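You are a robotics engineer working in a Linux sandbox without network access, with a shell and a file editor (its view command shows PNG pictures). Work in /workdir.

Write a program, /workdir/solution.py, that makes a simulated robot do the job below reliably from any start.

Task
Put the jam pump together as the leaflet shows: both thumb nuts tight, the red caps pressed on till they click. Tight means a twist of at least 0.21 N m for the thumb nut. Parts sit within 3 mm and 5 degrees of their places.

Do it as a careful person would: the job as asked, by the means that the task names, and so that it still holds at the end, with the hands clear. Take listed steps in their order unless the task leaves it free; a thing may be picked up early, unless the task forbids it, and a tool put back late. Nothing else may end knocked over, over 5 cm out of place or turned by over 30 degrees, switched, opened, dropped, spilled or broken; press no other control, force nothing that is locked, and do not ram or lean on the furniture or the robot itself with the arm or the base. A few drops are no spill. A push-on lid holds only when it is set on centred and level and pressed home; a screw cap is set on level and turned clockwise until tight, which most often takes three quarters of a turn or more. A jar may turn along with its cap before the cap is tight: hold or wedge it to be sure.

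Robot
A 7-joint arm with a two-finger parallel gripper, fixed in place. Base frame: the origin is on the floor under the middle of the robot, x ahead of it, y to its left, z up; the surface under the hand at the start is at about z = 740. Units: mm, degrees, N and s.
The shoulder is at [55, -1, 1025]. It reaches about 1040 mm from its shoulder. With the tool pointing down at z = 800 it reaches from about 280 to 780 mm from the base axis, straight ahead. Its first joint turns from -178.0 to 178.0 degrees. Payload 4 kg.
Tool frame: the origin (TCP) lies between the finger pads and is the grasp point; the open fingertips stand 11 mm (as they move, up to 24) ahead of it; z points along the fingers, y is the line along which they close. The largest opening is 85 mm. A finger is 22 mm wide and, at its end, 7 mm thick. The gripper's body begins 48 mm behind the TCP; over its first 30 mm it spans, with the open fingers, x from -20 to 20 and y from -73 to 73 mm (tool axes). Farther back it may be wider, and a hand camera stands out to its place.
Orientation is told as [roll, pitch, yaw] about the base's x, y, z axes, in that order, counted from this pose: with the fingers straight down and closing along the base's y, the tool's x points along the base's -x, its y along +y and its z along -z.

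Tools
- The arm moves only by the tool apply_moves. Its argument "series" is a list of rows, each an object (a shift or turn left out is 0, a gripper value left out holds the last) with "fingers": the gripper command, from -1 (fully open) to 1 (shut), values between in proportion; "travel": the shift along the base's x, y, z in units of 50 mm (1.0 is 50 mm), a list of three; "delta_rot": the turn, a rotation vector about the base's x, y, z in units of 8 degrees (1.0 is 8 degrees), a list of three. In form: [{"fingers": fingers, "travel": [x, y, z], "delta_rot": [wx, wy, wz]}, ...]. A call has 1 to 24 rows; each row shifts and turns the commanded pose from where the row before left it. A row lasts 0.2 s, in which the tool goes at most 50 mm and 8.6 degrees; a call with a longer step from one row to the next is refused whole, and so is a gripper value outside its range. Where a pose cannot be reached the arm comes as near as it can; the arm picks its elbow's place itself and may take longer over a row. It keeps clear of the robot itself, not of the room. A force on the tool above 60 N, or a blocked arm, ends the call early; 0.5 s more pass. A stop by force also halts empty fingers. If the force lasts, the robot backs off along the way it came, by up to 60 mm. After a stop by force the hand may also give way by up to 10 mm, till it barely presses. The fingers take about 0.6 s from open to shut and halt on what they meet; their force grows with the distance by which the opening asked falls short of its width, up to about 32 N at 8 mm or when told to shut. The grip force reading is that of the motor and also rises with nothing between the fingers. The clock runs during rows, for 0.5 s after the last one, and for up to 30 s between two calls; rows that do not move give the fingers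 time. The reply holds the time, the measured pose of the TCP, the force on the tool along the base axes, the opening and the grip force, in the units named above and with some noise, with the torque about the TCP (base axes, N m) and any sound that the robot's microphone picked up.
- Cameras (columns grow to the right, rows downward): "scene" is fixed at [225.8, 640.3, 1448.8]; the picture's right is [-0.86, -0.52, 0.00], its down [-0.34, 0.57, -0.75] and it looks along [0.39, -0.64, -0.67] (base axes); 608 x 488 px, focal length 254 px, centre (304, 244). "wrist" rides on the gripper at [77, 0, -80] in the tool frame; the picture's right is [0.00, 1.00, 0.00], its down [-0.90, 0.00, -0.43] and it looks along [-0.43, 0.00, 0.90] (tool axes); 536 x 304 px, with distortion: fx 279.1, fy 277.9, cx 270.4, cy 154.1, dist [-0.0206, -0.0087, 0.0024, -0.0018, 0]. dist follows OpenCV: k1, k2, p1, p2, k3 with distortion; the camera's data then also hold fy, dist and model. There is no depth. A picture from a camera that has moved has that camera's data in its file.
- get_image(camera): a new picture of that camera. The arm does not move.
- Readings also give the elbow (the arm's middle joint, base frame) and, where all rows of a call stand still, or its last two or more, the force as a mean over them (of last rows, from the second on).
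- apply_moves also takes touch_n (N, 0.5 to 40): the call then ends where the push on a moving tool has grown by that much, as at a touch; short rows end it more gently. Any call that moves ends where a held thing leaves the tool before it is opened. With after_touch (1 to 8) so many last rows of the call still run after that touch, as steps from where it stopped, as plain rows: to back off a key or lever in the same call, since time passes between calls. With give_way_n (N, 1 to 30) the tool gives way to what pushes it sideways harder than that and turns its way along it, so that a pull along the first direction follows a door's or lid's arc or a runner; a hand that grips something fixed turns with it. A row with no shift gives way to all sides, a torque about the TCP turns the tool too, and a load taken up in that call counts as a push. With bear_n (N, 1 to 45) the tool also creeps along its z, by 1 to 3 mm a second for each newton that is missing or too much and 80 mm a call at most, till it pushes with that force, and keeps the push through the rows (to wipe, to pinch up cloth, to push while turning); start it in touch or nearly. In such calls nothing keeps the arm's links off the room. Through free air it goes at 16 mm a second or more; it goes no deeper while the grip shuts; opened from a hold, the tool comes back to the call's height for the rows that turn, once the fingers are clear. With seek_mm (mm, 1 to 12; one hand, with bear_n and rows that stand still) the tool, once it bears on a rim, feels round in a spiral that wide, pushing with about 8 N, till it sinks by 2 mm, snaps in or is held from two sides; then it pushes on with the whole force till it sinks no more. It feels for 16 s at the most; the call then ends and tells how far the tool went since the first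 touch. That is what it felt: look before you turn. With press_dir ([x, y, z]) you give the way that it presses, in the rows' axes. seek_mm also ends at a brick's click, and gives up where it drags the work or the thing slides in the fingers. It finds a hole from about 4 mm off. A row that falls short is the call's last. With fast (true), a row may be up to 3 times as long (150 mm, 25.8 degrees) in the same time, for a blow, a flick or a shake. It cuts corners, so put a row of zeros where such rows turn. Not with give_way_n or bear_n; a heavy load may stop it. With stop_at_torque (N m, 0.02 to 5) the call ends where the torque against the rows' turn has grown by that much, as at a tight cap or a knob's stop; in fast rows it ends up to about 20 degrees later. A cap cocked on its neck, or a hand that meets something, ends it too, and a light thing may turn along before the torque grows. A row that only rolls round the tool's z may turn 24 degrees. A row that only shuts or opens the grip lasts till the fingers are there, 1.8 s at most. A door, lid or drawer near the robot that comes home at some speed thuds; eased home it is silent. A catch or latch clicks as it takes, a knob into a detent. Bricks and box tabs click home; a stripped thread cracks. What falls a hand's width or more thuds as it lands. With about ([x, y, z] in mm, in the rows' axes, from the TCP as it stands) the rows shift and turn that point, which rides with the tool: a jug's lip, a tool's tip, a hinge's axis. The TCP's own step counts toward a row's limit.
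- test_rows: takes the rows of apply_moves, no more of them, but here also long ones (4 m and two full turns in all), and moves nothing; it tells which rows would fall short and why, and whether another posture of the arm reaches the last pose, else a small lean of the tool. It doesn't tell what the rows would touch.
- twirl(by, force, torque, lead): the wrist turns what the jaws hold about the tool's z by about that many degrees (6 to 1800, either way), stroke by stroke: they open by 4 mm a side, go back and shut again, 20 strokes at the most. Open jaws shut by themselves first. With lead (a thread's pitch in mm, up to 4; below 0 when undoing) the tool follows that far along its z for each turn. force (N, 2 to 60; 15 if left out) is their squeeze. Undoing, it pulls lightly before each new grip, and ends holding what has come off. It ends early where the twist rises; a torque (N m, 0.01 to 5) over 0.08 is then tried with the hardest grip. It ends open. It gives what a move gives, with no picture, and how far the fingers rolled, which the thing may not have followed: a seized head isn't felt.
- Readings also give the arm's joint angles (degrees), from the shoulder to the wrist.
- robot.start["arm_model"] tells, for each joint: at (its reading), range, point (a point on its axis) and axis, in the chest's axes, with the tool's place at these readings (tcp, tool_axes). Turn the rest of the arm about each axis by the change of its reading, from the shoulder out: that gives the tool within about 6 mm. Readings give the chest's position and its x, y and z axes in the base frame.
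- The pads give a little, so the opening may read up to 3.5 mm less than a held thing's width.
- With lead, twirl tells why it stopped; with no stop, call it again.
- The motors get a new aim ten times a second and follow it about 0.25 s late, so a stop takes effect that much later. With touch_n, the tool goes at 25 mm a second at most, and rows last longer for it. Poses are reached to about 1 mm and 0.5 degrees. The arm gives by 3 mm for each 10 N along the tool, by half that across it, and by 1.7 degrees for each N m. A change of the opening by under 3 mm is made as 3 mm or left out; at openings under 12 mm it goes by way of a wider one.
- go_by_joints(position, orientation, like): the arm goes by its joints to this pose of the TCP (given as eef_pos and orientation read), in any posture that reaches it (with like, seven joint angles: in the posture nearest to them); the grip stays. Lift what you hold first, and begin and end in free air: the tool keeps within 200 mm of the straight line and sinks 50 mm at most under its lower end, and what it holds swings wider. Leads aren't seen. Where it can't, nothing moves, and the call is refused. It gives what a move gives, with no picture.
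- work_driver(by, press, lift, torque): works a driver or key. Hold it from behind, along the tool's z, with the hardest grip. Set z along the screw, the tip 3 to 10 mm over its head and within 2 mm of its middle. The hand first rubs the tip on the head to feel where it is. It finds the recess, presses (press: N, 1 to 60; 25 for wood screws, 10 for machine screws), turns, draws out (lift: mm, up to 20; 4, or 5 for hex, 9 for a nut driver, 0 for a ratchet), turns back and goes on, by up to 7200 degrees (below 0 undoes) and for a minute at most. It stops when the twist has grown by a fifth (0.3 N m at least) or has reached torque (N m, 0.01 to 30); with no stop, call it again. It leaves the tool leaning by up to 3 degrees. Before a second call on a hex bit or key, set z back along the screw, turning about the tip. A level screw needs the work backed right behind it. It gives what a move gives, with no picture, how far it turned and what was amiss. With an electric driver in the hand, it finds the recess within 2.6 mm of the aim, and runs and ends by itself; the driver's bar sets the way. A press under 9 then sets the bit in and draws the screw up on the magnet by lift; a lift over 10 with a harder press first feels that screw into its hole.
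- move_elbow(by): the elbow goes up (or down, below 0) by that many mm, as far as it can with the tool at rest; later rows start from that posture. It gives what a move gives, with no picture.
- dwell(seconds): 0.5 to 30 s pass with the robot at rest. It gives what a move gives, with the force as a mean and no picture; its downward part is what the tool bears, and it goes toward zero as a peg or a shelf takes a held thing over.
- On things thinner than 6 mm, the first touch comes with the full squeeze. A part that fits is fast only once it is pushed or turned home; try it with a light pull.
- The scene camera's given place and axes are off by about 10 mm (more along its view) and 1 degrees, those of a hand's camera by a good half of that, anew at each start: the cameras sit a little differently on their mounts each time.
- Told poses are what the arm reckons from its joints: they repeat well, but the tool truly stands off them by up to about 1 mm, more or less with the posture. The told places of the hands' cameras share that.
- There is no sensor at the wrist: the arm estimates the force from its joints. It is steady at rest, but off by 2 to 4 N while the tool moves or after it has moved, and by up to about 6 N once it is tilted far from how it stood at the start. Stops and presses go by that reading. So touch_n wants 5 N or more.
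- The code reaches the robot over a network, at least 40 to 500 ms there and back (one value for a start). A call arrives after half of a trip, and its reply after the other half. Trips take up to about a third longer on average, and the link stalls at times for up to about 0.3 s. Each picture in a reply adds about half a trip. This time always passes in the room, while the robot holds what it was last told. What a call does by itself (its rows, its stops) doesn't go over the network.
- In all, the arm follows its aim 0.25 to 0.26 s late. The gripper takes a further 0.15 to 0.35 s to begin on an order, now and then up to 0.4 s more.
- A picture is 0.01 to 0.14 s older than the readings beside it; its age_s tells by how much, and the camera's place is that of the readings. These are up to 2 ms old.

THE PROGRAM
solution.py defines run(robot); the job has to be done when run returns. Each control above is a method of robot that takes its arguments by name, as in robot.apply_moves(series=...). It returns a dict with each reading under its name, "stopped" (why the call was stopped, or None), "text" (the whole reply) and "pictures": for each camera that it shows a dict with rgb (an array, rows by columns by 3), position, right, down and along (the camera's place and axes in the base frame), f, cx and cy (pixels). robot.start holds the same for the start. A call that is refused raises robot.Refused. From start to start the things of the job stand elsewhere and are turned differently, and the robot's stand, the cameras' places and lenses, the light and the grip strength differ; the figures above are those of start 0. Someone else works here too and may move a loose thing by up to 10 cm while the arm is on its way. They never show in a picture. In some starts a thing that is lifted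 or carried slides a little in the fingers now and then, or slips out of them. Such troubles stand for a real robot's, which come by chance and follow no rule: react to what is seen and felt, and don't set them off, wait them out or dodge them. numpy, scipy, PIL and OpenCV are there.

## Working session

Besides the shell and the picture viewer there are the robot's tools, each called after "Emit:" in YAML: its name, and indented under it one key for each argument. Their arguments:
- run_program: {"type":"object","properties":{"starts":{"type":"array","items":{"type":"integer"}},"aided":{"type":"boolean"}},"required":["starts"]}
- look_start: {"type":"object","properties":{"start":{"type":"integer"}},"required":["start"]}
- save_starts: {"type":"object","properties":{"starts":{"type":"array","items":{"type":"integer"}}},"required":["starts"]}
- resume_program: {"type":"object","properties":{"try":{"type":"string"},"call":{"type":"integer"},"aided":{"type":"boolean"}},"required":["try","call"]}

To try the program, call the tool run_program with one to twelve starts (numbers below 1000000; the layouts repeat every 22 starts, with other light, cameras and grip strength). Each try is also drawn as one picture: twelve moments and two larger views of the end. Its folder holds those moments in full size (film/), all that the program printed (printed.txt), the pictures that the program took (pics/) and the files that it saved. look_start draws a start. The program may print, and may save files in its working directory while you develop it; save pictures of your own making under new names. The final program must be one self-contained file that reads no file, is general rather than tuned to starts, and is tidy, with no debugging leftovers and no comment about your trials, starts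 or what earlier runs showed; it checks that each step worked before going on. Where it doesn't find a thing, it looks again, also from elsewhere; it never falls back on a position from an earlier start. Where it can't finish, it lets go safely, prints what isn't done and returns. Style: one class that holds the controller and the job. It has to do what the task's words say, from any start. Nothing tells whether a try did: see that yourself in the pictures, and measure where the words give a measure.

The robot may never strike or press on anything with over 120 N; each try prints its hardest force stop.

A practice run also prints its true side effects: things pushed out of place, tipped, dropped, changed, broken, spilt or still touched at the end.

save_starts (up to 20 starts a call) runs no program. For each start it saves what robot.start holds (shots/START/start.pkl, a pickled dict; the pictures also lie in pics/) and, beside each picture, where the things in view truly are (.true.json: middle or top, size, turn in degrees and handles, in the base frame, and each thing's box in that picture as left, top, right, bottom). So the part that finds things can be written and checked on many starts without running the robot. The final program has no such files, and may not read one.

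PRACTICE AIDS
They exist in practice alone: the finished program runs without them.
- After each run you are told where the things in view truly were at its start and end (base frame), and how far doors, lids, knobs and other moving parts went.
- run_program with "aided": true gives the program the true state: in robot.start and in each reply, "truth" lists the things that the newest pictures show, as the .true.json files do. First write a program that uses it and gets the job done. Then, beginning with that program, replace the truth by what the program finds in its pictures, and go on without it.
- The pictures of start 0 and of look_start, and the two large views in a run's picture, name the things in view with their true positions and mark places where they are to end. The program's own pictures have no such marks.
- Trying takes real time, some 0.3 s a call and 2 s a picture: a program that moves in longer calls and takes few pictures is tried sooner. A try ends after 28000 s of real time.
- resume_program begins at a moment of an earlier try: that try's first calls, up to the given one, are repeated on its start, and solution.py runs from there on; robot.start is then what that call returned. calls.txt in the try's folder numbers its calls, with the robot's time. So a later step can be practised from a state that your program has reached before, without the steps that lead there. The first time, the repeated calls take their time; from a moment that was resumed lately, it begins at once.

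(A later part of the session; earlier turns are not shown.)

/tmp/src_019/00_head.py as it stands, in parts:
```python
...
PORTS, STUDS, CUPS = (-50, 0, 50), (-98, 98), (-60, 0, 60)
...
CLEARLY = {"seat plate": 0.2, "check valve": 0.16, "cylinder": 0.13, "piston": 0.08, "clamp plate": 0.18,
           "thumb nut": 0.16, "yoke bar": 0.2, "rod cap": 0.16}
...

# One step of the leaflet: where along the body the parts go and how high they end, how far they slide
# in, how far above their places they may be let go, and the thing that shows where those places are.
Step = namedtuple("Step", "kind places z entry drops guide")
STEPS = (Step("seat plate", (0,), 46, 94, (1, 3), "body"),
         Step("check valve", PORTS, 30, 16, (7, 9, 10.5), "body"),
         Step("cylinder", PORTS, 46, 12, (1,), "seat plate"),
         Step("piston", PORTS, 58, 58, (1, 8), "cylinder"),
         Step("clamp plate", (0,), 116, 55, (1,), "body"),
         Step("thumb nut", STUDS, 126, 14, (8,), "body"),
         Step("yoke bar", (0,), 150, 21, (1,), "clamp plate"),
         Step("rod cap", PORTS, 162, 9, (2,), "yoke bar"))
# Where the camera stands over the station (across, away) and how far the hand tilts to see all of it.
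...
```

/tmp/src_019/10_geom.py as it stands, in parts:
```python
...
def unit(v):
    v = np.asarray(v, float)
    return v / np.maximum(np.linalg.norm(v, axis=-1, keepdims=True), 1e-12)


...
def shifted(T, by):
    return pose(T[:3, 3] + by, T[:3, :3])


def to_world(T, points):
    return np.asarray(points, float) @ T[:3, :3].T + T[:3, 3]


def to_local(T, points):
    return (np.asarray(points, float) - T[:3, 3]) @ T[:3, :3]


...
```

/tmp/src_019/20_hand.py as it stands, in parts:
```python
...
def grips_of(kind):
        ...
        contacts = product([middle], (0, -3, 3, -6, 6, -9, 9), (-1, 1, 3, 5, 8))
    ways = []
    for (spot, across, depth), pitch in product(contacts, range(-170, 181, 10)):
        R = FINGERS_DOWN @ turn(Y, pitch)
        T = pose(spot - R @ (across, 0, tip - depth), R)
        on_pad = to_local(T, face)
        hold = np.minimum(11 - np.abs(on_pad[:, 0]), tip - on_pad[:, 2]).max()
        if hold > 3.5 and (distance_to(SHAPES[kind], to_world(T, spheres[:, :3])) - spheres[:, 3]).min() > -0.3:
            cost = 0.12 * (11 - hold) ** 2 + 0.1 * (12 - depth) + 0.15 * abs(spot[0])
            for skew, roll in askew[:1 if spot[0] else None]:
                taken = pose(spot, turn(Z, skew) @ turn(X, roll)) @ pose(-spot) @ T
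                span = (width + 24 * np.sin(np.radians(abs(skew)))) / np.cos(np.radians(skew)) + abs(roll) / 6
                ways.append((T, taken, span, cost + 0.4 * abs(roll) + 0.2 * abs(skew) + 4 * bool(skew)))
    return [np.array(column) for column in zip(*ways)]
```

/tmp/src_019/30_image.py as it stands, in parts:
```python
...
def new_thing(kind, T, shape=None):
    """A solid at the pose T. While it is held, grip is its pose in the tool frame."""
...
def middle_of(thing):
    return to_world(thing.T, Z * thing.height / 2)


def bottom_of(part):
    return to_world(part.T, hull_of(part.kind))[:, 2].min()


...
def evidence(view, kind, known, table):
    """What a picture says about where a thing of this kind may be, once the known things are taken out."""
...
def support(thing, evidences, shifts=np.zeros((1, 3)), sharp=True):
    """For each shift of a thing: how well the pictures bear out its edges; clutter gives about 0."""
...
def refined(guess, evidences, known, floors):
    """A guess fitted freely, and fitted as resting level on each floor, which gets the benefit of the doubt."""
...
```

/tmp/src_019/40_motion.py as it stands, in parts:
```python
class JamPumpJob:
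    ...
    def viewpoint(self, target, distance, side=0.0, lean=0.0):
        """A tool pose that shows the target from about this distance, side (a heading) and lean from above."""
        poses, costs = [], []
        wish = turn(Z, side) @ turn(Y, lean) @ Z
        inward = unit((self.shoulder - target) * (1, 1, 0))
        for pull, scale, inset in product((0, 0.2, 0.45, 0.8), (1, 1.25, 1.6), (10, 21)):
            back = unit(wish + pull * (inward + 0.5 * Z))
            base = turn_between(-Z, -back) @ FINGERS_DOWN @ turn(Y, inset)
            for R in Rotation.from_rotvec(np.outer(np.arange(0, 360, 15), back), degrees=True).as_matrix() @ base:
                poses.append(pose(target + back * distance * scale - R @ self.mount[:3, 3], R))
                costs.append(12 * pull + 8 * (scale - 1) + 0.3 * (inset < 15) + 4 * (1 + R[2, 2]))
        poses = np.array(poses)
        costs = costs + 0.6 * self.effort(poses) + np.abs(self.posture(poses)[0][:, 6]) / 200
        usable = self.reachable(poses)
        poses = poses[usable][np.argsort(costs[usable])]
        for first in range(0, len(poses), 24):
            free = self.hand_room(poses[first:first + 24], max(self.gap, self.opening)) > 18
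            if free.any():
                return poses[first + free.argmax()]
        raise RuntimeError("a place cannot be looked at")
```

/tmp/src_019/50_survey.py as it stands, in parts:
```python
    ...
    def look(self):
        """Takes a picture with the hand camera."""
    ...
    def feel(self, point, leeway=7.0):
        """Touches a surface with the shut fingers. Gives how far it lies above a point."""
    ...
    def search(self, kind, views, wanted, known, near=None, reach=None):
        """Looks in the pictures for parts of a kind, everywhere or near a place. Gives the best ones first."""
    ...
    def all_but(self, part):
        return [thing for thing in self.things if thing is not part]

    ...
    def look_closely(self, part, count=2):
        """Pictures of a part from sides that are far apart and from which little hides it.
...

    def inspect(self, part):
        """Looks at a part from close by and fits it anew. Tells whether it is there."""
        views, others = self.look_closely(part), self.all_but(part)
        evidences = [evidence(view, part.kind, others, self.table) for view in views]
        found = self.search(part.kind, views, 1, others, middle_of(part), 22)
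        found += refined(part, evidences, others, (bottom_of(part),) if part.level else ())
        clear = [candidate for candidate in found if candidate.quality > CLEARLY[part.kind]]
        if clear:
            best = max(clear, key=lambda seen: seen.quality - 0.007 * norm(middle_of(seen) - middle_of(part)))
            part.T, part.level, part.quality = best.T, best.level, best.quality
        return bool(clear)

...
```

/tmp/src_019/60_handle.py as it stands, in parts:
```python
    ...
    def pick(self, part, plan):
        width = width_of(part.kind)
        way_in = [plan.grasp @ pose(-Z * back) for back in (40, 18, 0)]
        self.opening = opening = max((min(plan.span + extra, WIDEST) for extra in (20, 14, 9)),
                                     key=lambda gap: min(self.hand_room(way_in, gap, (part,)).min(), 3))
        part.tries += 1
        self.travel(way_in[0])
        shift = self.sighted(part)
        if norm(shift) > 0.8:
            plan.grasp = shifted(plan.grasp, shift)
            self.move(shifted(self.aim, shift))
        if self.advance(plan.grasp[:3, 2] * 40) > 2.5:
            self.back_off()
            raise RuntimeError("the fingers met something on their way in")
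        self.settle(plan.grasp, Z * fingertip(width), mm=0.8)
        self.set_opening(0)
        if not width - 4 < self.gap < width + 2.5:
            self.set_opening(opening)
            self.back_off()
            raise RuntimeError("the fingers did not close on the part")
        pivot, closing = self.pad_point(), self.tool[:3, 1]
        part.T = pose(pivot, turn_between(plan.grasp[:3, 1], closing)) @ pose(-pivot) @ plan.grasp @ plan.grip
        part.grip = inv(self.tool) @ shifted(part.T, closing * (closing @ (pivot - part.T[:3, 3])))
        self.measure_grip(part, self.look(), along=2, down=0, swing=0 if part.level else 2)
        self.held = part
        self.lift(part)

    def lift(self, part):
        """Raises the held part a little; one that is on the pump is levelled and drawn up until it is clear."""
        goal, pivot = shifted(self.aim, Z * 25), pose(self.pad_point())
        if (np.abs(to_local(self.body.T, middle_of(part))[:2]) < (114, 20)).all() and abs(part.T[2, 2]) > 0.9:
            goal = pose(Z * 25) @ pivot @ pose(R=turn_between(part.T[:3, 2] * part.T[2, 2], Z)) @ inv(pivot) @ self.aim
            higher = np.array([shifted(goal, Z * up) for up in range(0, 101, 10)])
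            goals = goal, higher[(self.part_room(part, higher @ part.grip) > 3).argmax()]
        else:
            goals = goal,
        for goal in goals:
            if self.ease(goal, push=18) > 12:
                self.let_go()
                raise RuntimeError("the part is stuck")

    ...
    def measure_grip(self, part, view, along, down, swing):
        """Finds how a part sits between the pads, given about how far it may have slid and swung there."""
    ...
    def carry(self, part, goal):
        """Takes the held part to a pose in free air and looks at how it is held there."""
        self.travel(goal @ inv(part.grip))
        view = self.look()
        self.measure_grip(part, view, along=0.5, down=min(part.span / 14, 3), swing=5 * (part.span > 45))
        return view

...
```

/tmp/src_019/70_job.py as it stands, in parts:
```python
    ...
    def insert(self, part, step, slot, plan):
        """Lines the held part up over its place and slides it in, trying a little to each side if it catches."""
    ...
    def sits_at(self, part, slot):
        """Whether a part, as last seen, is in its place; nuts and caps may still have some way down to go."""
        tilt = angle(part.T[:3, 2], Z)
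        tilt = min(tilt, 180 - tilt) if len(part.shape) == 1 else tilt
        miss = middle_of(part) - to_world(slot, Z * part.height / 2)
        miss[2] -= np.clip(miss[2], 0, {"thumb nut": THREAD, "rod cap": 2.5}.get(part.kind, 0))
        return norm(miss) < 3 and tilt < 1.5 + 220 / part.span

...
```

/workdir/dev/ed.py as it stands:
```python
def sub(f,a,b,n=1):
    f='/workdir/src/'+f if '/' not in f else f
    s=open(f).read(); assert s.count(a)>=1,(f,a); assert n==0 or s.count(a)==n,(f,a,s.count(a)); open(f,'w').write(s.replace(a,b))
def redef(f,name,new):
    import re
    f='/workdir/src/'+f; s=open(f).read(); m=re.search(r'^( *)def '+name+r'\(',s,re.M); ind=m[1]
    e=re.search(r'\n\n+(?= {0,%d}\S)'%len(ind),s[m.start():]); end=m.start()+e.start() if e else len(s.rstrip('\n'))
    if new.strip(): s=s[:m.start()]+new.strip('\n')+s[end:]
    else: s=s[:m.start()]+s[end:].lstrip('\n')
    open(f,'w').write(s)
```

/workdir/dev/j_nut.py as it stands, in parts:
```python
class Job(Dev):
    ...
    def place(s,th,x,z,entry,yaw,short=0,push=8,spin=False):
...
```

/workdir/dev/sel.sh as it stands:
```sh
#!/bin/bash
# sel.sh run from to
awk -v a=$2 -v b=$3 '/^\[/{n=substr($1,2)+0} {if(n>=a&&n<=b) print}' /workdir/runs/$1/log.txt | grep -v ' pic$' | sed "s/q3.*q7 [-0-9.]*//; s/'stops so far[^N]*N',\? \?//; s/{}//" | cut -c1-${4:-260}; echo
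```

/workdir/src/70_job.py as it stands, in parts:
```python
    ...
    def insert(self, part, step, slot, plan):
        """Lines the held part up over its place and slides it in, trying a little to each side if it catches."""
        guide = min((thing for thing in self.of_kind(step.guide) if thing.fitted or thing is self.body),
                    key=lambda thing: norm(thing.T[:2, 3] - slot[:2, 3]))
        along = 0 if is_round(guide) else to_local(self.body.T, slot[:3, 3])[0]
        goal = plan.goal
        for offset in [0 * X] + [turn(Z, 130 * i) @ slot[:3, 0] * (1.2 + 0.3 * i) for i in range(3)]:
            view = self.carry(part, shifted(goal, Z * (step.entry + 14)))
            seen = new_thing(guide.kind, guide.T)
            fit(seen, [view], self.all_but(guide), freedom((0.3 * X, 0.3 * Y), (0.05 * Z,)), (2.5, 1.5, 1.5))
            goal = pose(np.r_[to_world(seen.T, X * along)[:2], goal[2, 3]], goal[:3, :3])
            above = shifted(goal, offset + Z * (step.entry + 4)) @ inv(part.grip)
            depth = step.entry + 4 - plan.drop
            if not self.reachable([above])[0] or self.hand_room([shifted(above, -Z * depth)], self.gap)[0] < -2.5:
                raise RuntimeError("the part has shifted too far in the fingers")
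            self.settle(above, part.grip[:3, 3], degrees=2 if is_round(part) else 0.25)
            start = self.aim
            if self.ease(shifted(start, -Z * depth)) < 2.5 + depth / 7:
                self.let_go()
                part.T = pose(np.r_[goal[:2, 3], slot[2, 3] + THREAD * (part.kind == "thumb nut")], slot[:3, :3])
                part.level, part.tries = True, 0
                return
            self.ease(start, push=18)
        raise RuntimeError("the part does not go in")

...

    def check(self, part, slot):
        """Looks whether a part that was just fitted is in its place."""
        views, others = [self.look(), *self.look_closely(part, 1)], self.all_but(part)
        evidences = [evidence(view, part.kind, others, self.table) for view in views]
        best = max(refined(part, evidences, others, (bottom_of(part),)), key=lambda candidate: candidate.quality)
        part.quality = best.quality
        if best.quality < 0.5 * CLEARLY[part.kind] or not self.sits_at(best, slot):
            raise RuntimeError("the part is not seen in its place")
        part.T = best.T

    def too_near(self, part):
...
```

```bash
cd /workdir; cat dev/build.sh dev/harness.py dev/j_full.py dev/j_exp1.py dev/ed.py dev/brief.sh dev/s.sh dev/ev.sh; cat /tmp/t25.py; ls runs | tail -15
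```

```text
#!/bin/bash
cd /workdir
if [ -z "$1" ]; then cat src/*.py > solution.py; else cat src/*.py dev/harness.py dev/$1.py > solution.py; fi
python3 -m py_compile solution.py && wc -l solution.py


# ======== dev harness
import pickle, time, signal, os, traceback
np.set_printoptions(suppress=True, precision=2, linewidth=200)
import copyreg; copyreg.pickle(Prism, lambda p:(tuple,(tuple(p),)))
class Watchdog(BaseException): pass
class Dev(JamPumpJob):
    MAXCALLS=1500; MAXSIM=2200; MAXREAL=2400; VERB=False
    def __init__(s,robot):
        s.ncall=0; s.npic=0; s.t0=time.time(); s.sim0=robot.start['t']; s.treal={}
        s.logf=open('log.txt','w')
        super().__init__(robot)
        pickle.dump(robot.start,open('start.pkl','wb'))
    def log(s,*a):
        print(f'[{s.ncall} {s.reply["t"]:.0f}s p{s.npic}]',*a,file=s.logf,flush=True)
    def command(s,control,**k):
        s.ncall+=1
        if s.ncall>s.MAXCALLS or s.reply['t']-s.sim0>s.MAXSIM or time.time()-s.t0>s.MAXREAL: raise Watchdog()
        t=time.time(); r=super().command(control,**k); s.treal[control]=s.treal.get(control,0)+time.time()-t
        if control=='get_image':
            P=r['pictures'][k['camera']]
            pickle.dump(dict(P,p=s.tool[:3,3].copy(),R=s.tool[:3,:3].copy(),gap=s.gap,truth=r.get('truth'),call=s.ncall,reply={a:b for a,b in s.reply.items() if a not in('pictures','truth')},
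               state={a:b for a,b in vars(s).items() if a in('things','held','station','body','rack','mount','told_mount','table','balance','aim','opening')}),open(f'p{s.npic:03d}.pkl','wb')); s.npic+=1
            s.log('  . pic')
        else:
            ex={a:b for a,b in r.items() if a not in('t','eef_pos','orientation','force','ft_torque','finger_gap','gripper_force','stopped','text','pictures','truth','elbow','chest position','chest axes','arm_model','joint angles','mean force',"joints allow a turn about the tool's z of")}
            s.log('  .',control[:5],len(k.get('series',[])),{a:b for a,b in k.items() if a not in('series','position','orientation','like')} or '',r['eef_pos'],r['orientation'],'F',s.force,'T',r['ft_torque'],'gap',r['finger_gap'],r['gripper_force'],'q3',r['joint angles'][2],'q7',r['joint angles'][6],str(ex).replace("the force on the tool changed by as much as was asked; the commanded pose now lies on the row's line, as far along as the tool got",'TOUCH') if ex else '')
        return r
def alarm(*a): raise Watchdog()
def run(robot):
    job=Job(robot)
    try:
        signal.signal(signal.SIGALRM,alarm); signal.alarm(job.MAXREAL+30)
    except Exception as e: print('no alarm',e)
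    try: job.run()
    except Watchdog: print('WATCHDOG')
    except Exception: job.log(traceback.format_exc()); print(traceback.format_exc()[-150:])
    print('real',round(time.time()-job.t0),'cpu',round(time.process_time()),'pics',job.npic,{a:round(b) for a,b in job.treal.items()},time.strftime('%H:%M:%S',time.gmtime(job.t0)))
def fmt(t): return f"{t.kind[:7]} {middle_of(t)} ax{angle(t.T[:3,2],Z):.1f} h{heading(t.T[:3,0]):.1f} q{t.quality:.2f}{'L' if t.level else 'f'}"
class Job(Dev):
    MAXCALLS=1500; MAXSIM=2600; MAXREAL=3000
    truth=None
    def look(s):
        v=super().look(); return v
    def command(s,c,**k):
        r=super().command(c,**k)
        if c=='get_image': s.truth=r.get('truth')
        return r
    def tr(s,p):
        L=[t for t in s.truth or [] if t['name']==p.kind]
        if not L: return ''
        t=min(L,key=lambda t:norm(t['centre']-middle_of(p))); return f" ERR {middle_of(p)-t['centre']} tilt {t['tilt']} yaw {t['yaw']}"
    def survey(s):
        super().survey(); s.log('SURVEY table',s.table,'mount',(inv(s.told_mount)@s.mount)[:3,3])
        for t in s.things: s.log('  T',fmt(t))
    def inspect(s,p):
        r=super().inspect(p); s.log('INSPECT',r,fmt(p),s.tr(p)); return r
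    def search(s,kind,*a,**k):
        r=super().search(kind,*a,**k); s.log('  search',' | '.join(fmt(p) for p in r[:4])); return r
    def plan(s,p,*a):
        t=time.time(); r=super().plan(p,*a)
        s.log('PLAN',p.kind,f'{time.time()-t:.0f}s',r and f'cost {r.cost:.1f} grip {r.grip[:3,3]} pitch {rotvec(FINGERS_DOWN@r.grip[:3,:3].T)[1]:.0f} drop {r.drop} span {r.span:.0f} q {s.posture(r.grasp[None])[0][0].round()}'); return r
    def sighted(s,p):
        try: r=super().sighted(p)
        except RuntimeError: s.log('SEEN no',s.tr(p)); raise
        s.log('SEEN',r,s.tr(p)); return r
    def feel(s,*a):
        r=super().feel(*a); s.log('FEEL',round(r,2)); return r
    def measure_grip(s,p,v,**k):
        g=p.grip.copy(); super().measure_grip(p,v,**k)
        s.log('GRIP',3*(k['down']>0),'d',p.grip[:3,3]-g[:3,3],'rot',rotvec(p.grip[:3,:3]@g[:3,:3].T),'q',support(p,[evidence(v,p.kind,[],s.table)]),s.tr(p))
    def advance(s,sh,**k):
        r=super().advance(sh,**k)
        if r>1.5: s.log('LEFT',round(r,1),'of',round(norm(sh),1))
        return r
    def check(s,p,slot):
        try: super().check(p,slot)
        finally: s.log('CHECK',fmt(p),to_local(slot,p.T[:3,3]),s.tr(p))
    def attempt(s,step,slot):
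        s.log('ATTEMPT',step.kind)
        try: return super().attempt(step,slot)
        except RuntimeError as e: s.log('TROUBLE',e); raise
    def screw(s,nut,deg):
        r=super().screw(nut,deg)
        if s.truth is not None:
            T=s.command('get_image',camera='wrist').get('truth') or []
        else: T=[]
        s.log('SCREW',round(deg),r,[(t['name'][:5],t['centre'][2],t['yaw'],t['tilt']) for t in T if t['name'] in('thumb nut','clamp plate') and t['centre'][2]>800]); return r
    def press(s,cap):
        try: super().press(cap)
        finally: s.log('PRESS',s.clicked)
    def ease(s,g,**k):
        r=super().ease(g,**k)
        if r>1.5: s.log('LEFT ease',round(r,1))
        return r
    def wiggle(s,w,mm):
        z=s.tool[2,3]; super().wiggle(w,mm); s.log('WIGGLE',mm,'at',round(bottom_of(new_thing(s.held.kind,s.tool@s.held.grip))-s.table,1),'sank',round(z-s.tool[2,3],1))
    def drag_out(s,p):
        s.log('DRAG',fmt(p)); super().drag_out(p)
def fmt(t): return f"{t.kind[:7]} {middle_of(t)} ax{angle(t.T[:3,2],Z):.1f} h{heading(t.T[:3,0]):.1f} q{t.quality:.2f}{'L' if t.level else 'f'}"
class Job(Dev):
    MAXCALLS=1300; MAXSIM=2000; MAXREAL=2500
    truth=None
    def look(s):
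        v=super().look(); return v
    def command(s,c,**k):
        r=super().command(c,**k)
        if c=='get_image': s.truth=r.get('truth')
        return r
    def tr(s,p):
        L=[t for t in s.truth or [] if t['name']==p.kind]
        if not L: return ''
        t=min(L,key=lambda t:norm(t['centre']-middle_of(p))); return f" ERR {middle_of(p)-t['centre']} tilt {t['tilt']} yaw {t['yaw']}"
    def survey(s):
        super().survey(); s.log('SURVEY table',s.table,'mount',(inv(s.told_mount)@s.mount)[:3,3])
        for t in s.things: s.log('  T',fmt(t))
    def inspect(s,p):
        r=super().inspect(p); s.log('INSPECT',r,fmt(p),s.tr(p)); return r
    def search(s,kind,*a,**k):
        r=super().search(kind,*a,**k); s.log('  search',' | '.join(fmt(p) for p in r[:4])); return r
    def plan(s,p,*a):
        t=time.time(); r=super().plan(p,*a)
        s.log('PLAN',p.kind,f'{time.time()-t:.0f}s',r and f'cost {r.cost:.1f} grip {r.grip[:3,3]} pitch {rotvec(FINGERS_DOWN@r.grip[:3,:3].T)[1]:.0f} drop {r.drop} span {r.span:.0f} q {s.posture(r.grasp[None])[0][0].round()}'); return r
    def sighted(s,p):
        try: r=super().sighted(p)
        except RuntimeError: s.log('SEEN no',s.tr(p)); raise
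        s.log('SEEN',r,s.tr(p)); return r
    def feel(s,*a):
        r=super().feel(*a); s.log('FEEL',round(r,2)); return r
    def measure_grip(s,p,v,**k):
        g=p.grip.copy(); super().measure_grip(p,v,**k)
        s.log('GRIP',k['down'],'d',p.grip[:3,3]-g[:3,3],'rot',rotvec(p.grip[:3,:3]@g[:3,:3].T),'q',support(p,[evidence(v,p.kind,[],s.table)]),s.tr(p))
    def advance(s,sh,**k):
        r=super().advance(sh,**k)
        if r>1.5: s.log('LEFT',round(r,1),'of',round(norm(sh),1))
        return r
    def check(s,p,slot):
        try: super().check(p,slot)
        finally: s.log('CHECK',fmt(p),to_local(slot,p.T[:3,3]),s.tr(p))
    def attempt(s,step,slot):
        s.log('ATTEMPT',step.kind)
        try: return super().attempt(step,slot)
        except RuntimeError as e: s.log('TROUBLE',e); raise
    def screw(s,nut,deg):
        r=super().screw(nut,deg)
        if s.truth is not None:
            T=s.command('get_image',camera='wrist').get('truth') or []
        else: T=[]
        s.log('SCREW',round(deg),r,[(t['name'][:5],t['centre'][2],t['yaw'],t['tilt']) for t in T if t['name'] in('thumb nut','clamp plate') and t['centre'][2]>800]); return r
    def press(s,cap):
        try: super().press(cap)
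        finally: s.log('PRESS',s.clicked)
    def ease(s,g,**k):
        r=super().ease(g,**k)
        if r>1.5: s.log('LEFT ease',round(r,1))
        return r
    def wiggle(s,w,mm):
        z=s.tool[2,3]; super().wiggle(w,mm); s.log('WIGGLE',mm,'at',round(bottom_of(new_thing(s.held.kind,s.tool@s.held.grip))-s.table,1),'sank',round(z-s.tool[2,3],1))
    def drag_out(s,p):
        s.log('DRAG',fmt(p)); super().drag_out(p)
Full=Job
class Job(Full):
    MAXREAL=1300
    def drop(s,step,at):
        slot=s.body.T@pose((0,0,step.z)); part=s.locate(step.kind); plan=s.plan(part,slot@spins_of(step.kind),step.drops,step.entry); s.pick(part,plan)
        goal=pose(to_world(s.body.T,at),plan.goal[:3,:3])
        G=goal@spins_of(step.kind); room=s.hand_room(G@inv(part.grip),s.gap+9)-100*~s.reachable(G@inv(part.grip)); goal=G[room.argmax()]
        s.travel(goal@inv(part.grip)); s.let_go(); part.lost=True; s.log('DROPPED',step.kind); return slot
    def run(s):
        s.survey(); s.persist('loose',s.clear_round_pump)
        step=STEPS[0]; slot=s.body.T@pose((0,0,46))
        s.persist('seat',lambda:s.attempt(step,slot))
        part=s.of_kind('seat plate')[0]
        for k in range(2):
            s.log('AGAIN'); plan=s.plan(part,slot@spins_of(step.kind),step.drops,step.entry); s.pick(part,plan); s.insert(part,step,slot,plan); s.check(part,slot)
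        step=STEPS[7]; slot=s.drop(step,(25,-43,44))
        s.things.append(new_thing("pump", s.body.T, [box(140, 36, 56, 116),box(228,48,116,126), box(130, 28, 126, 180)]))
        def fetch():
            pump=s.of_kind('pump'); s.things=[t for t in s.things if t.kind!='pump']
            part=s.locate(step.kind); s.things+=pump
            plan=s.plan(part,slot@pose(Z*20)@spins_of(step.kind),step.drops,step.entry)
            if not plan: s.move_aside(part); return False
            s.pick(part,plan); s.carry(part,shifted(plan.goal,Z*(step.entry+14))); s.put_away(); part.fitted=True; return True
        s.persist('cap',fetch); s.things=[t for t in s.things if t.kind!='pump']
        step=STEPS[3]; slot=s.drop(step,(-60,-90,110)); s.persist('piston',fetch)
def sub(f,a,b,n=1):
    f='/workdir/src/'+f if '/' not in f else f
    s=open(f).read(); assert s.count(a)>=1,(f,a); assert n==0 or s.count(a)==n,(f,a,s.count(a)); open(f,'w').write(s.replace(a,b))
def redef(f,name,new):
    import re
    f='/workdir/src/'+f; s=open(f).read(); m=re.search(r'^( *)def '+name+r'\(',s,re.M); ind=m[1]
    e=re.search(r'\n\n+(?= {0,%d}\S)'%len(ind),s[m.start():]); end=m.start()+e.start() if e else len(s.rstrip('\n'))
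    if new.strip(): s=s[:m.start()]+new.strip('\n')+s[end:]
    else: s=s[:m.start()]+s[end:].lstrip('\n')
    open(f,'w').write(s)
#!/bin/bash
# brief.sh run [pattern]
/workdir/dev/ev.sh $1 "${2:-ATTEMPT|AGAIN|WIGGLE|LEFT ease|TROUBLE|DRAG|INSPECT False|DROPPED}" 100 | sed 's/^\[\([0-9]*\) [0-9]*s p[0-9]*\]/\1/; s/ATTEMPT/@/; s/AGAIN/@/; s/DROPPED/@DROP/; s/LEFT ease/L/; s/WIGGLE \(...\)[0-9]* at/W\1/; s/sank /s/; s/INSPECT False \([a-z]*\).*/NOT \1/' | tr '\n' ' ' | sed 's/ \([0-9]*\) @/\n\1/g' | grep -E ' L |W[0-9]|TROUBLE|DRAG|NOT|DROP' | cut -c1-700; echo
#!/bin/bash
/workdir/dev/sel.sh $1 $2 $3 400 | sed "s/  */ /g; s/ T \[[^]]*\]//; s/apply//; s/^\[\([0-9]*\) [0-9]*s \(p[0-9]*\)\]/\1 \2/; s/[{}']//g; s/, / /g; s/stopped in //; s/touch_n/t/" | grep -v search | cut -c1-${4:-165}
#!/bin/bash
# ev.sh run [pattern]
grep -v '\]   \. \|\]   T \|  search' /workdir/runs/$1/log.txt | grep -E "${2:-.}" | sed 's/  */ /g; s/\[ /[/g' | cut -c1-${3:-150}
exec(open('/workdir/dev/off.py').read())
j=job_for('019_start25'); v=getview(j,38,True); print(j.gap,j.opening)
for p in j.of_kind('cylinder'):
    pl=middle_of(p); r=[]
    for side in range(0,360,30):
        try: T=j.viewpoint(pl,150+.55*p.span,heading(j.shoulder-pl)+side,42 if abs(p.T[2,2])<.6 else 28); r.append(round(norm((T@j.mount)[:3,3]-pl)))
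        except RuntimeError: r.append(None)
    print(pl,r)
018_start48
018_start5
018_start67
019_start25
019_start28
019_start30
019_start31
019_start34
019_start35
019_start36
019_start37
019_start38
019_start40
019_start42
019_start43
```

```bash
cd /workdir; dev/brief.sh 019_start36; dev/ev.sh 019_start36 | grep -n -A28 'ATTEMPT clamp' | head -50
```

```text
252 clamp plate 268 W1.4 126.4 s0.0 270 W1.9 126.2 s-0.1 272 W2.4 126.4 s0.2 273 L 9.2 278 TROUBLE the part is not seen in its place
278 clamp plate 282 NOT clamp 302 NOT clamp 306 NOT clamp 

76:[252 419s p79] ATTEMPT clamp plate
77-[256 426s p81] INSPECT True clamp p [115.12 -718.93 758.96] ax0.0 h-2.6 q0.45L ERR [-0.88 1.07 -0.04] tilt 0 yaw 177.0
78-[256 426s p81] PLAN clamp plate 0s cost 1.9 grip [-0. 0. 18.24] pitch 0 drop 1 span 48 q [-86. 77. -0. 21. -0. 83. 83.]
79-[258 434s p82] SEEN [0.5 -0.5 0. ] ERR [-0.88 1.07 -0.04] tilt 0 yaw 177.0
80-[262 439s p83] GRIP 0 d [0.17 -0.18 0. ] rot [0. 0. 0.] q [0.1] ERR [-0.67 0.55 -0.04] tilt 0 yaw 177.0
81-[265 444s p84] GRIP 3 d [0.26 0.22 -0.83] rot [-0.26 0.14 0. ] q [0.17] ERR [-0.98 0.84 0.79] tilt 0 yaw -180.0
82-[268 453s p84] WIGGLE 1.4 at 126.4 sank 0.0
83-[270 460s p84] WIGGLE 1.9 at 126.2 sank -0.1
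84-[272 466s p84] WIGGLE 2.4 at 126.4 sank 0.2
85-[273 467s p84] LEFT ease 9.2
86-[278 474s p86] CHECK clamp p [150.21 -523.53 860.96] ax0.0 h-179.9 q0.29L [0. 0. 0.] ERR [-0.79 1.47 -10.04] tilt 0 yaw -180.0
87-[278 474s p86] TROUBLE the part is not seen in its place
88:[278 474s p86] ATTEMPT clamp plate
89-[282 479s p88] INSPECT False clamp p [150.21 -523.53 860.96] ax0.0 h-179.9 q0.29L ERR [-0.79 1.47 -10.04] tilt 0 yaw -180.0
90-[302 569s p98] INSPECT False clamp p [-143.67 -462.12 769.96] ax90.0 h0.1 q0.01L ERR [-294.67 62.88 -101.04] tilt 0 yaw -180.0
91-[306 580s p100] INSPECT False clamp p [-181.44 -579.64 766.51] ax97.1 h89.3 q0.01f ERR [-332.44 -54.64 -104.49] tilt 0 yaw -180.0
```

```bash
cd /workdir; for r in runs/018_* runs/019_*; do echo "== $r"; dev/brief.sh $(basename $r) | cut -c1-260; done
```

```text
== runs/018_start10
254 clamp plate 273 W1.4 147.7 s1.8
640 rod cap 657 L 2.3 

== runs/018_start29
44 @ seat plate 64 W1.4 124.1 s2.0
252 piston 269 W1.4 63.4 s0.2 270 L 3.9 271 L 5.0
283 clamp plate 304 W1.4 124.5 s0.0 306 W1.9 123.7 s0.6 308 W2.4 123.4 s0.2 309 L 5.9
553 rod cap 569 L 1.6

== runs/018_start33
176 piston 196 W1.4 62.2 s0.2 197 L 3.5 198 L 3.7 205 L 4.1 206 L 3.6 214 W1.4 62.5 s0.2 215 L 3.2 216 L 2.9 222 W1.4 63.1 s0.2 223 L 4.0 224 L 3.8 224 TROUBLE the part does not go in
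595 rod cap 600 NOT rod

== runs/018_start39
261 clamp plate 280 W1.4 119.2 s0.8 281 L 2.6

== runs/018_start41
136 cylinder 142 TROUBLE the part is no longer where it was
142 cylinder 161 L 3.8 162 L 3.2 168 L 3.4 169 L 3.6 174 W1.4 50.0 s-0.1 175 L 3.3 176 L 3.0 184 W1.4 55.4 s0.8 186 W1.9 55.0 s0.0 188 W2.4 54.8 s0.1 189 L 7.7 190 TROUBLE the part does not go in
289 piston 306 W1.4 65.7 s0.2 308 W1.9 65.5 s0.2 310 W2.4 65.5 s0.1 311 L 6.7 317 W1.4 63.7 s0.2 318 L 4.6 319 L 4.3 326 L 4.4 327 L 3.5 332 W1.4 62.4 s0.2 333 L 3.6 334 L 3.2 334 TROUBLE the part does not go in
361 clamp plate 377 W1.4 123.8 s1.8
590 yoke bar 602 L 1.8 614 TROUBLE the part is not seen in its place

== runs/018_start48
270 clamp plate 289 W1.4 118.4 s0.5 290 L 2.2

== runs/018_start5
121 cylinder 125 NOT cylinde
178 cylinder 191 TROUBLE the part slipped out of the fingers
194 cylinder 221 W1.4 49.1 s0.3 222 L 3.1
272 piston 291 W1.4 60.7 s0.1 292 L 1.8

== runs/018_start67
251 clamp plate 270 W1.4 125.7 s0.0 272 W1.9 123.5 s2.0
722 rod cap 743 TROUBLE the part is not seen in its place

== runs/019_start25
27 @ seat plate 44 W1.4 123.5 s1.9
116 cylinder 116 TROUBLE a place cannot be looked at
116 cylinder 116 TROUBLE a place cannot be looked at
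116 cylinder 116 TROUBLE a place cannot be looked at
116 cylinder 116 TROUBLE a place cannot be looked at
116 cylinder 116 TROUBLE a place cannot be looked at
116 cylinder 116 TROUBLE a place cannot be looked at
116 cylinder 116 TROUBLE a place cannot be looked at
116 cylinder 116 TROUBLE a place cannot be looked at
116 cylinder 116 TROUBLE a place cannot be looked at
116 cylinder 116 TROUBLE a place cannot be looked at
116 cylinder 116 TROUBLE a place cannot be looked at
116 cylinder 116 TROUBLE a place cannot be looked at 

== runs/019_start28
180 piston 203 TROUBLE the part is not seen in its place
203 piston 207 NOT piston

== runs/019_start30
121 cylinder 127 TROUBLE the part is no longer where it was
127 cylinder 131 NOT cylinde 150 TROUBLE the part slipped out of the fingers
292 clamp plate 313 W1.4 117.3 s2.1
389 thumb nut 401 TROUBLE the part slipped out of the fingers
758 yoke bar 772 TROUBLE the part slipped out of the fingers

== runs/019_start31
224 piston 244 W1.4 75.1 s0.1 246 W1.9 75.0 s0.2 248 W2.4 74.9 s0.3 249 L 16.6 256 W1.4 73.1 s-0.2 258 W1.9 73.1 s0.2 260 W2.4 72.9 s0.3 261 L 14.3 268 W1.4 72.5 s0.1 270 W1.9 72.3 s0.2 272 W2.4 72.1 s0.3 273 L 13.6 282 W1.4 70.6 s0.1 284 W1.9 70.6 s0.1 286 W2
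292 piston 296 NOT piston 304 NOT piston 314 NOT piston 328 NOT piston 362 NOT piston 

== runs/019_start34

== runs/019_start35
23 @ seat plate 40 W1.4 124.0 s1.8
137 cylinder 144 TROUBLE the part is no longer where it was
144 cylinder 149 NOT cylinde
178 cylinder 179 TROUBLE the arm stopped on its way: out of reach

== runs/019_start36
252 clamp plate 268 W1.4 126.4 s0.0 270 W1.9 126.2 s-0.1 272 W2.4 126.4 s0.2 273 L 9.2 278 TROUBLE the part is not seen in its place
278 clamp plate 282 NOT clamp 302 NOT clamp 306 NOT clamp 

== runs/019_start37
91 check valve 104 TROUBLE the part slipped out of the fingers
170 cylinder 181 TROUBLE the part slipped out of the fingers

== runs/019_start38
23 @ seat plate 42 W1.4 51.3 s0.4 43 L 2.3
171 cylinder 184 TROUBLE the part slipped out of the fingers

== runs/019_start40
139 cylinder 158 W1.4 55.8 s0.0 160 W1.9 55.0 s0.0 162 W2.4 55.1 s0.1 163 L 7.8 172 W1.4 55.7 s0.0 174 W1.9 52.9 s1.6
293 thumb nut 311 W1.4 141.3 s-0.1 313 W1.9 141.1 s0.1 315 W2.4 141.3 s-0.2 316 L 6.7 323 W1.4 141.2 s0.0 325 W1.9 141.0 s0.1 327 W2.4 141.2 s-0.1 328 L 7.4

== runs/019_start42

== runs/019_start43
27 @ seat plate 39 L 1.7
184 cylinder 199 L 8.3
299 thumb nut 305 TROUBLE the part is no longer where it was
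305 thumb nut 309 NOT thumb
```

```bash
cd /workdir; cat > /tmp/e.py <<'EOF'
import sys; sys.path.insert(0,'/workdir/dev')
from ed import *
sub('40_motion.py','''product((0, 0.2, 0.45, 0.8), (1, 1.25, 1.6), (10, 21)):
            back = unit(wish + pull * (inward + 0.5 * Z))''','''product((0, 0.2, 0.45, 0.8, -0.4, -0.9), (1, 1.25, 1.6), (10, 21)):
            back = unit(wish + pull * inward + 0.5 * abs(pull) * Z)''')
sub('40_motion.py','costs.append(12 * pull +','costs.append(12 * abs(pull) +')
sub('20_hand.py','''cost = 0.12 * (11 - hold) ** 2 + 0.1 * (12 - depth) + 0.15 * abs(spot[0])''','''cost = 0.12 * (11 - hold) ** 2 + 0.1 * (12 - depth) + np.abs(spot - middle) @ (0.15, 0, 0.06)''')
sub('00_head.py','''# One step of the leaflet: where along the body the parts go and how high they end, how far they slide
# in, how far above their places they may be let go, and the thing that shows where those places are.
Step = namedtuple("Step", "kind places z entry drops guide")
STEPS = (Step("seat plate", (0,), 46, 94, (1, 3), "body"),
         Step("check valve", PORTS, 30, 16, (7, 9, 10.5), "body"),
         Step("cylinder", PORTS, 46, 12, (1,), "seat plate"),
         Step("piston", PORTS, 58, 58, (1, 8), "cylinder"),
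         Step("clamp plate", (0,), 116, 55, (1,), "body"),
         Step("thumb nut", STUDS, 126, 14, (8,), "body"),
         Step("yoke bar", (0,), 150, 21, (1,), "clamp plate"),
         Step("rod cap", PORTS, 162, 9, (2,), "yoke bar"))''','''# One step of the leaflet: where along the body the parts go and how high they end, how far they slide in,
# how far above their places they may be let go, from how much higher still they sink home by themselves,
# and the thing that shows where those places are.
Step = namedtuple("Step", "kind places z entry drops sinks guide")
STEPS = (Step("seat plate", (0,), 46, 94, (1, 3), 14, "body"),
         Step("check valve", PORTS, 30, 16, (7, 9, 10.5), 4, "body"),
         Step("cylinder", PORTS, 46, 12, (1,), 4.7, "seat plate"),
         Step("piston", PORTS, 58, 58, (1, 8), 20, "cylinder"),
         Step("clamp plate", (0,), 116, 55, (1,), 6.5, "body"),
         Step("thumb nut", STUDS, 126, 14, (8,), 4, "body"),
         Step("yoke bar", (0,), 150, 21, (1,), 6, "clamp plate"),
         Step("rod cap", PORTS, 162, 9, (2,), 4, "yoke bar"))''')
sub('70_job.py','< 2.5 + depth / 7:','< step.sinks:')
sub('60_handle.py','swing=0 if part.level else 2)','swing=2 * (part.span > 45 and not part.level))')
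sub('60_handle.py','''        self.measure_grip(part, view, along=0.5, down=min(part.span / 14, 3), swing=5 * (part.span > 45))''','''        self.measure_grip(part, view, along=0.5, down=max(part.height / 14, 2.5), swing=5 * (part.span > 45))''')
sub('60_handle.py','''        if (np.abs(to_local(self.body.T, middle_of(part))[:2]) < (114, 20)).all() and abs(part.T[2, 2]) > 0.9:''','''        if self.on_pump(part):''')
sub('50_survey.py','''    def inspect(self, part):''','''    def on_pump(self, part):
        return (np.abs(to_local(self.body.T, middle_of(part))[:2]) < (114, 20)).all() and abs(part.T[2, 2]) > 0.9

    def refits(self, part, views):
        """Fits of a part from where it is thought to be; one that is on the pump may have caught higher up."""
        others, rises = self.all_but(part), np.arange(4, 0.4 * part.span)[:, None] * Z
        evidences = [evidence(view, part.kind, others, self.table) for view in views]
        found = list(refined(part, evidences, others, (bottom_of(part),) if part.level else ()))
        if self.on_pump(part):
            rise = rises[support(part, evidences, rises, sharp=False).argmax()]
            found += refined(new_thing(part.kind, shifted(part.T, rise)), evidences, others, ())
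        return found

    def inspect(self, part):''')
sub('50_survey.py','''        views, others = self.look_closely(part), self.all_but(part)
        evidences = [evidence(view, part.kind, others, self.table) for view in views]
        found = self.search(part.kind, views, 1, others, middle_of(part), 22)
        found += refined(part, evidences, others, (bottom_of(part),) if part.level else ())
''','''        views = self.look_closely(part)
        found = self.search(part.kind, views, 1, self.all_but(part), middle_of(part), 22) + self.refits(part, views)
''')
redef('70_job.py','check','''
    def check(self, part, slot):
        """Looks whether a part that was just fitted is in its place. A piston hardly shows there, but can be felt."""
        best = max(self.refits(part, [self.look(), *self.look_closely(part, 1)]), key=lambda seen: seen.quality)
        part.quality = best.quality
        if best.quality > 0.5 * CLEARLY[part.kind] and self.sits_at(best, slot):
            part.T = best.T
        elif part.kind != "piston" or abs(self.feel(to_world(slot, Z * part.height))) > 2.5:
            raise RuntimeError("the part is not seen in its place")
''')
EOF
python3 /tmp/e.py; cat dev/off.py; cat dev/pg.sh; ls dev; python3 /tmp/t25.py
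```

```text
# offline helpers: load saved pictures into a job without robot
import glob,pickle,sys,time,re
exec(''.join(open(f).read() for f in sorted(glob.glob('/workdir/src/*.py'))))
np.set_printoptions(suppress=True,precision=2,linewidth=200)
class NoRobot:
    class Refused(Exception): pass
def rundir(n): return glob.glob(f'/workdir/runs/00[89]_start{n}')[0] if isinstance(n,int) else '/workdir/runs/'+n
def job_for(n):
    r=NoRobot(); r.start=pickle.load(open(rundir(n)+'/start.pkl','rb')); j=JamPumpJob(r); j.dir=rundir(n); return j
def getview(j,i,state=False):
    d=pickle.load(open(f'{j.dir}/p{i:03d}.pkl','rb'))
    if state:
        for k,v in d['state'].items(): setattr(j,k,v)
        for t in j.things: t.shape=[Prism(*p) for p in t.shape]; vars(t).update({**vars(new_thing("mat",None)),**vars(t)})
    j.robot.get_image=lambda camera:dict(pictures=dict(wrist=d)); j.note(d['reply']); v=j.look(); v.truth=d['truth']; return v
def overlay(v,things,sc=2,step=3,col=(255,0,255),crop=None):
    im=cv2.resize(np.clip(v.rgb,0,255).astype(np.uint8)[:,:,::-1],None,fx=sc,fy=sc,interpolation=cv2.INTER_CUBIC).copy()
    for th in things:
        P,px,*_=own_edges(v,th,step*norm(v.T[:3,3]-middle_of(th))/280)
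        for p in px[in_sight(v,P,v.fingers+[o for o in things if o is not th])]: cv2.circle(im,tuple(int(round(x)) for x in (p+.5)*sc-.5),1 if sc>1.9 else 0,col,-1)
    if crop is not None:
        c=(project(v,crop[0])*sc).astype(int); im=cv2.getRectSubPix(im,(crop[1],crop[1]),(float(c[0]),float(c[1])))
    return im
def mont(ims,cols,out='/tmp/a.png'):
    ims=list(ims)
    while len(ims)%cols: ims.append(ims[0]*0)
    cv2.imwrite(out,np.vstack([np.hstack(ims[i:i+cols]) for i in range(0,len(ims),cols)]))
def label(im,t): cv2.putText(im,str(t),(3,14),0,0.5,(0,255,255),1); return im
TRUE={}
for l in open('/workdir/dev/list.txt'):
    if l.startswith('=='): cur=TRUE.setdefault(int(l.split()[1]),[])
    else:
        m=re.match(r'\s+([a-z ]+) (\[.*?\]) (\[.*?\]) (\S+) (\S+)',l)
        if m: cur.append((m[1],np.array(eval(m[2])),float(m[4]),float(m[5])))
def kit(n):
    j=job_for(n)
    for k,v in pickle.load(open('/tmp/kit.pkl','rb'))[n].items(): setattr(j,k,v)
    for t in j.things: t.shape=[Prism(*p) for p in t.shape]; vars(t).update({**vars(new_thing("mat",None)),**vars(t)})
    return j,[getview(j,i) for i in range(9)]
TRUE=pickle.load(open('/workdir/dev/true.pkl','rb'))
def others(j,V):
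    j.things+=j.search('clamp plate',V,1,list(j.things),to_world([t for t in j.things if t.kind=='rest'][0].T,(0,44,19)),20)[:1]
    j.things+=[new_thing('piston',j.rack.T@pose((x,66,6))) for x in CUPS]
    for kind,cnt in (('yoke bar',1),('check valve',3),('rod cap',3),('thumb nut',2)): j.things+=j.search(kind,V,cnt,list(j.things))[:cnt]
def full(n):
    j,V=kit(n); j.things=pickle.load(open(f'/tmp/things{n}.pkl','rb'))
    for t in j.things: t.shape=[Prism(*p) for p in t.shape]; vars(t).update({**vars(new_thing("mat",None)),**vars(t)})
    j.body=j.of_kind('body')[0]; return j,V
def fences(j):
    L=j.of_kind('leaflet')
    if L: j.things=[t for t in j.things if t.kind not in('leaflet','next station')]+[new_thing("leaflet stand", L[0].T), new_thing("next station", j.station)]
def events(run,pat):
    for l in open(rundir(run)+'/log.txt'):
        m=re.match(r'\[\d+ \d+s p(\d+)\] '+pat+r'.*?\[(.*?)\]',l)
        if m: yield int(m[1]),np.array(m[2].split(),float),l
#!/bin/bash
export OMP_NUM_THREADS=1 OPENBLAS_NUM_THREADS=1
cd /workdir; python3 dev/grip.py "$1" 0/2 "${2:-pass}" > /tmp/o0 2>&1 & python3 dev/grip.py "$1" 1/2 "${2:-pass}" > /tmp/o1 2>&1; wait
cat /tmp/o0 /tmp/o1 | sort -k3,3 -k1,2 | awk 'function b(x,y,z,t){return (x*x+y*y>3.2||z*z>4||t*t>7)} NF!=11{print;next} {n[$3]++; a=b($4,$5,$6,$7); c=b($8,$9,$10,$11); A[$3]+=a; C[$3]+=c; if(a||c) print $0,(c?(a?"STILL":"WORSE"):"fixed")} END{for(k in n) printf "%s %d/%d->%d; ",k,n[k],A[k],C[k]; print ""}'
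base.py
brief.sh
build.sh
cal0.py
cal1.py
cal2.py
cal5.pkl
e1.py
e2.py
e3.py
ed.py
ev.sh
fake.py
grip.py
harness.py
hist.py
insp.py
j_exp1.py
j_full.py
j_mech.py
j_nut.py
j_nut2.py
j_survey.py
lib0.py
list.py
list.txt
mont.py
off.py
par.sh
pg.sh
pi.sh
s.sh
sel.sh
show.py
tri.py
true.pkl
v.png
v2.png
w_a.png
w_b.png
32.4 31.7
[ 540.62 -288.04  780.36] [193, 193, 193, 193, 193, 193, 193, 193, 193, 193, 193, 193]
[ 678.13 -414.46  774.36] [193, 193, 193, 193, 193, 193, 193, 193, 193, 193, 193, 193]
[ 381.92 -301.44  757.61] [193, 193, 193, 193, 193, 193, 193, 193, 193, 193, 193, 193]
```

```bash
cd /workdir; dev/s.sh 019_start36 262 276; sed -n 262,272p runs/019_start36/calls.txt | cut -c1-150
```

```text
262 p83 GRIP 0 d [ 0.17 -0.18 0. ] rot [0. 0. 0.] q [0.1] ERR [-0.67 0.55 -0.04] tilt 0 yaw 177.0
263 p83 .  5 t: 18 [115.9 -718.9 797.3] [-0.1 0.0 177.5] F [ 1.1 1.8 -4. ] gap 47.9 25.5 
264 p83 .  11 [151.1 -523.2 944.5] [-0.1 -0.2 -179.7] F [ 2.3 -0.3 -0.6] gap 47.9 25.6 
265 p84 GRIP 3 d [ 0.26 0.22 -0.83] rot [-0.26 0.14 0. ] q [0.17] ERR [-0.98 0.84 0.79] tilt 0 yaw -180.0
266 p84 .  1 [150.4 -523.7 932.9] [-0.3 -0.2 -179.7] F [ 1.3 0.9 -3.4] gap 47.9 26.2 
267 p84 .  12 t: 7.0 [150.1 -523.7 884.2] [-0.2 -0.2 -179.8] F [ 0.7 -1.2 -0.6] gap 47.9 25.7 row 12: "TOUCH"
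268 p84 .  24 [150.1 -523.7 884.2] [-0.4 -0.2 -179.9] F [-1.6 -0.3 4. ] gap 47.9 26.1 
268 p84 WIGGLE 1.4 at 126.4 sank 0.0
269 p84 .  2 t: 7.0 [150.1 -523.7 884.2] [-0.5 -0.2 -180.0] F [ 0.5 -0.8 0.3] gap 47.9 25.5 row 2: "TOUCH"
270 p84 .  24 [150.1 -524.7 884.3] [-0.1 -0.3 179.9] F [ 0.5 -2.3 2.2] gap 47.9 25.3 
270 p84 WIGGLE 1.9 at 126.2 sank -0.1
271 p84 .  2 t: 7.0 [150.1 -523.7 884.4] [-0.4 -0.3 -180.0] F [ 1.4 0.8 -0.9] gap 47.9 26.1 row 2: "TOUCH"
272 p84 .  24 [150.2 -524.5 884.2] [-0.2 -0.2 179.9] F [-0.6 -1.5 1.8] gap 47.9 25.8 
272 p84 WIGGLE 2.4 at 126.4 sank 0.2
273 p84 .  2 t: 7.0 [149.9 -523.9 884.1] [-0.1 -0.2 179.8] F [ 1.2 0.9 -2.9] gap 47.9 25.7 row 2: "TOUCH"
273 p84 LEFT ease 9.2
274 p84 .  1 [151.1 -524.4 884.2] [-0.5 -0.3 -179.9] F [ 0.5 0.5 -0.96] gap 57.8 0.1 
275 p84 .  2 [151.5 -523.7 924.2] [-0.4 -0.2 -179.9] F [1.5 1.9 1. ] gap 57.8 0.1 

262 438.8 s get_image
263 440.4 s apply_moves
264 443.8 s apply_moves
265 443.8 s get_image
266 444.8 s apply_moves
267 447.8 s apply_moves
268 453.2 s apply_moves
269 454.3 s apply_moves
270 459.7 s apply_moves
271 460.7 s apply_moves
272 466.1 s apply_moves
```

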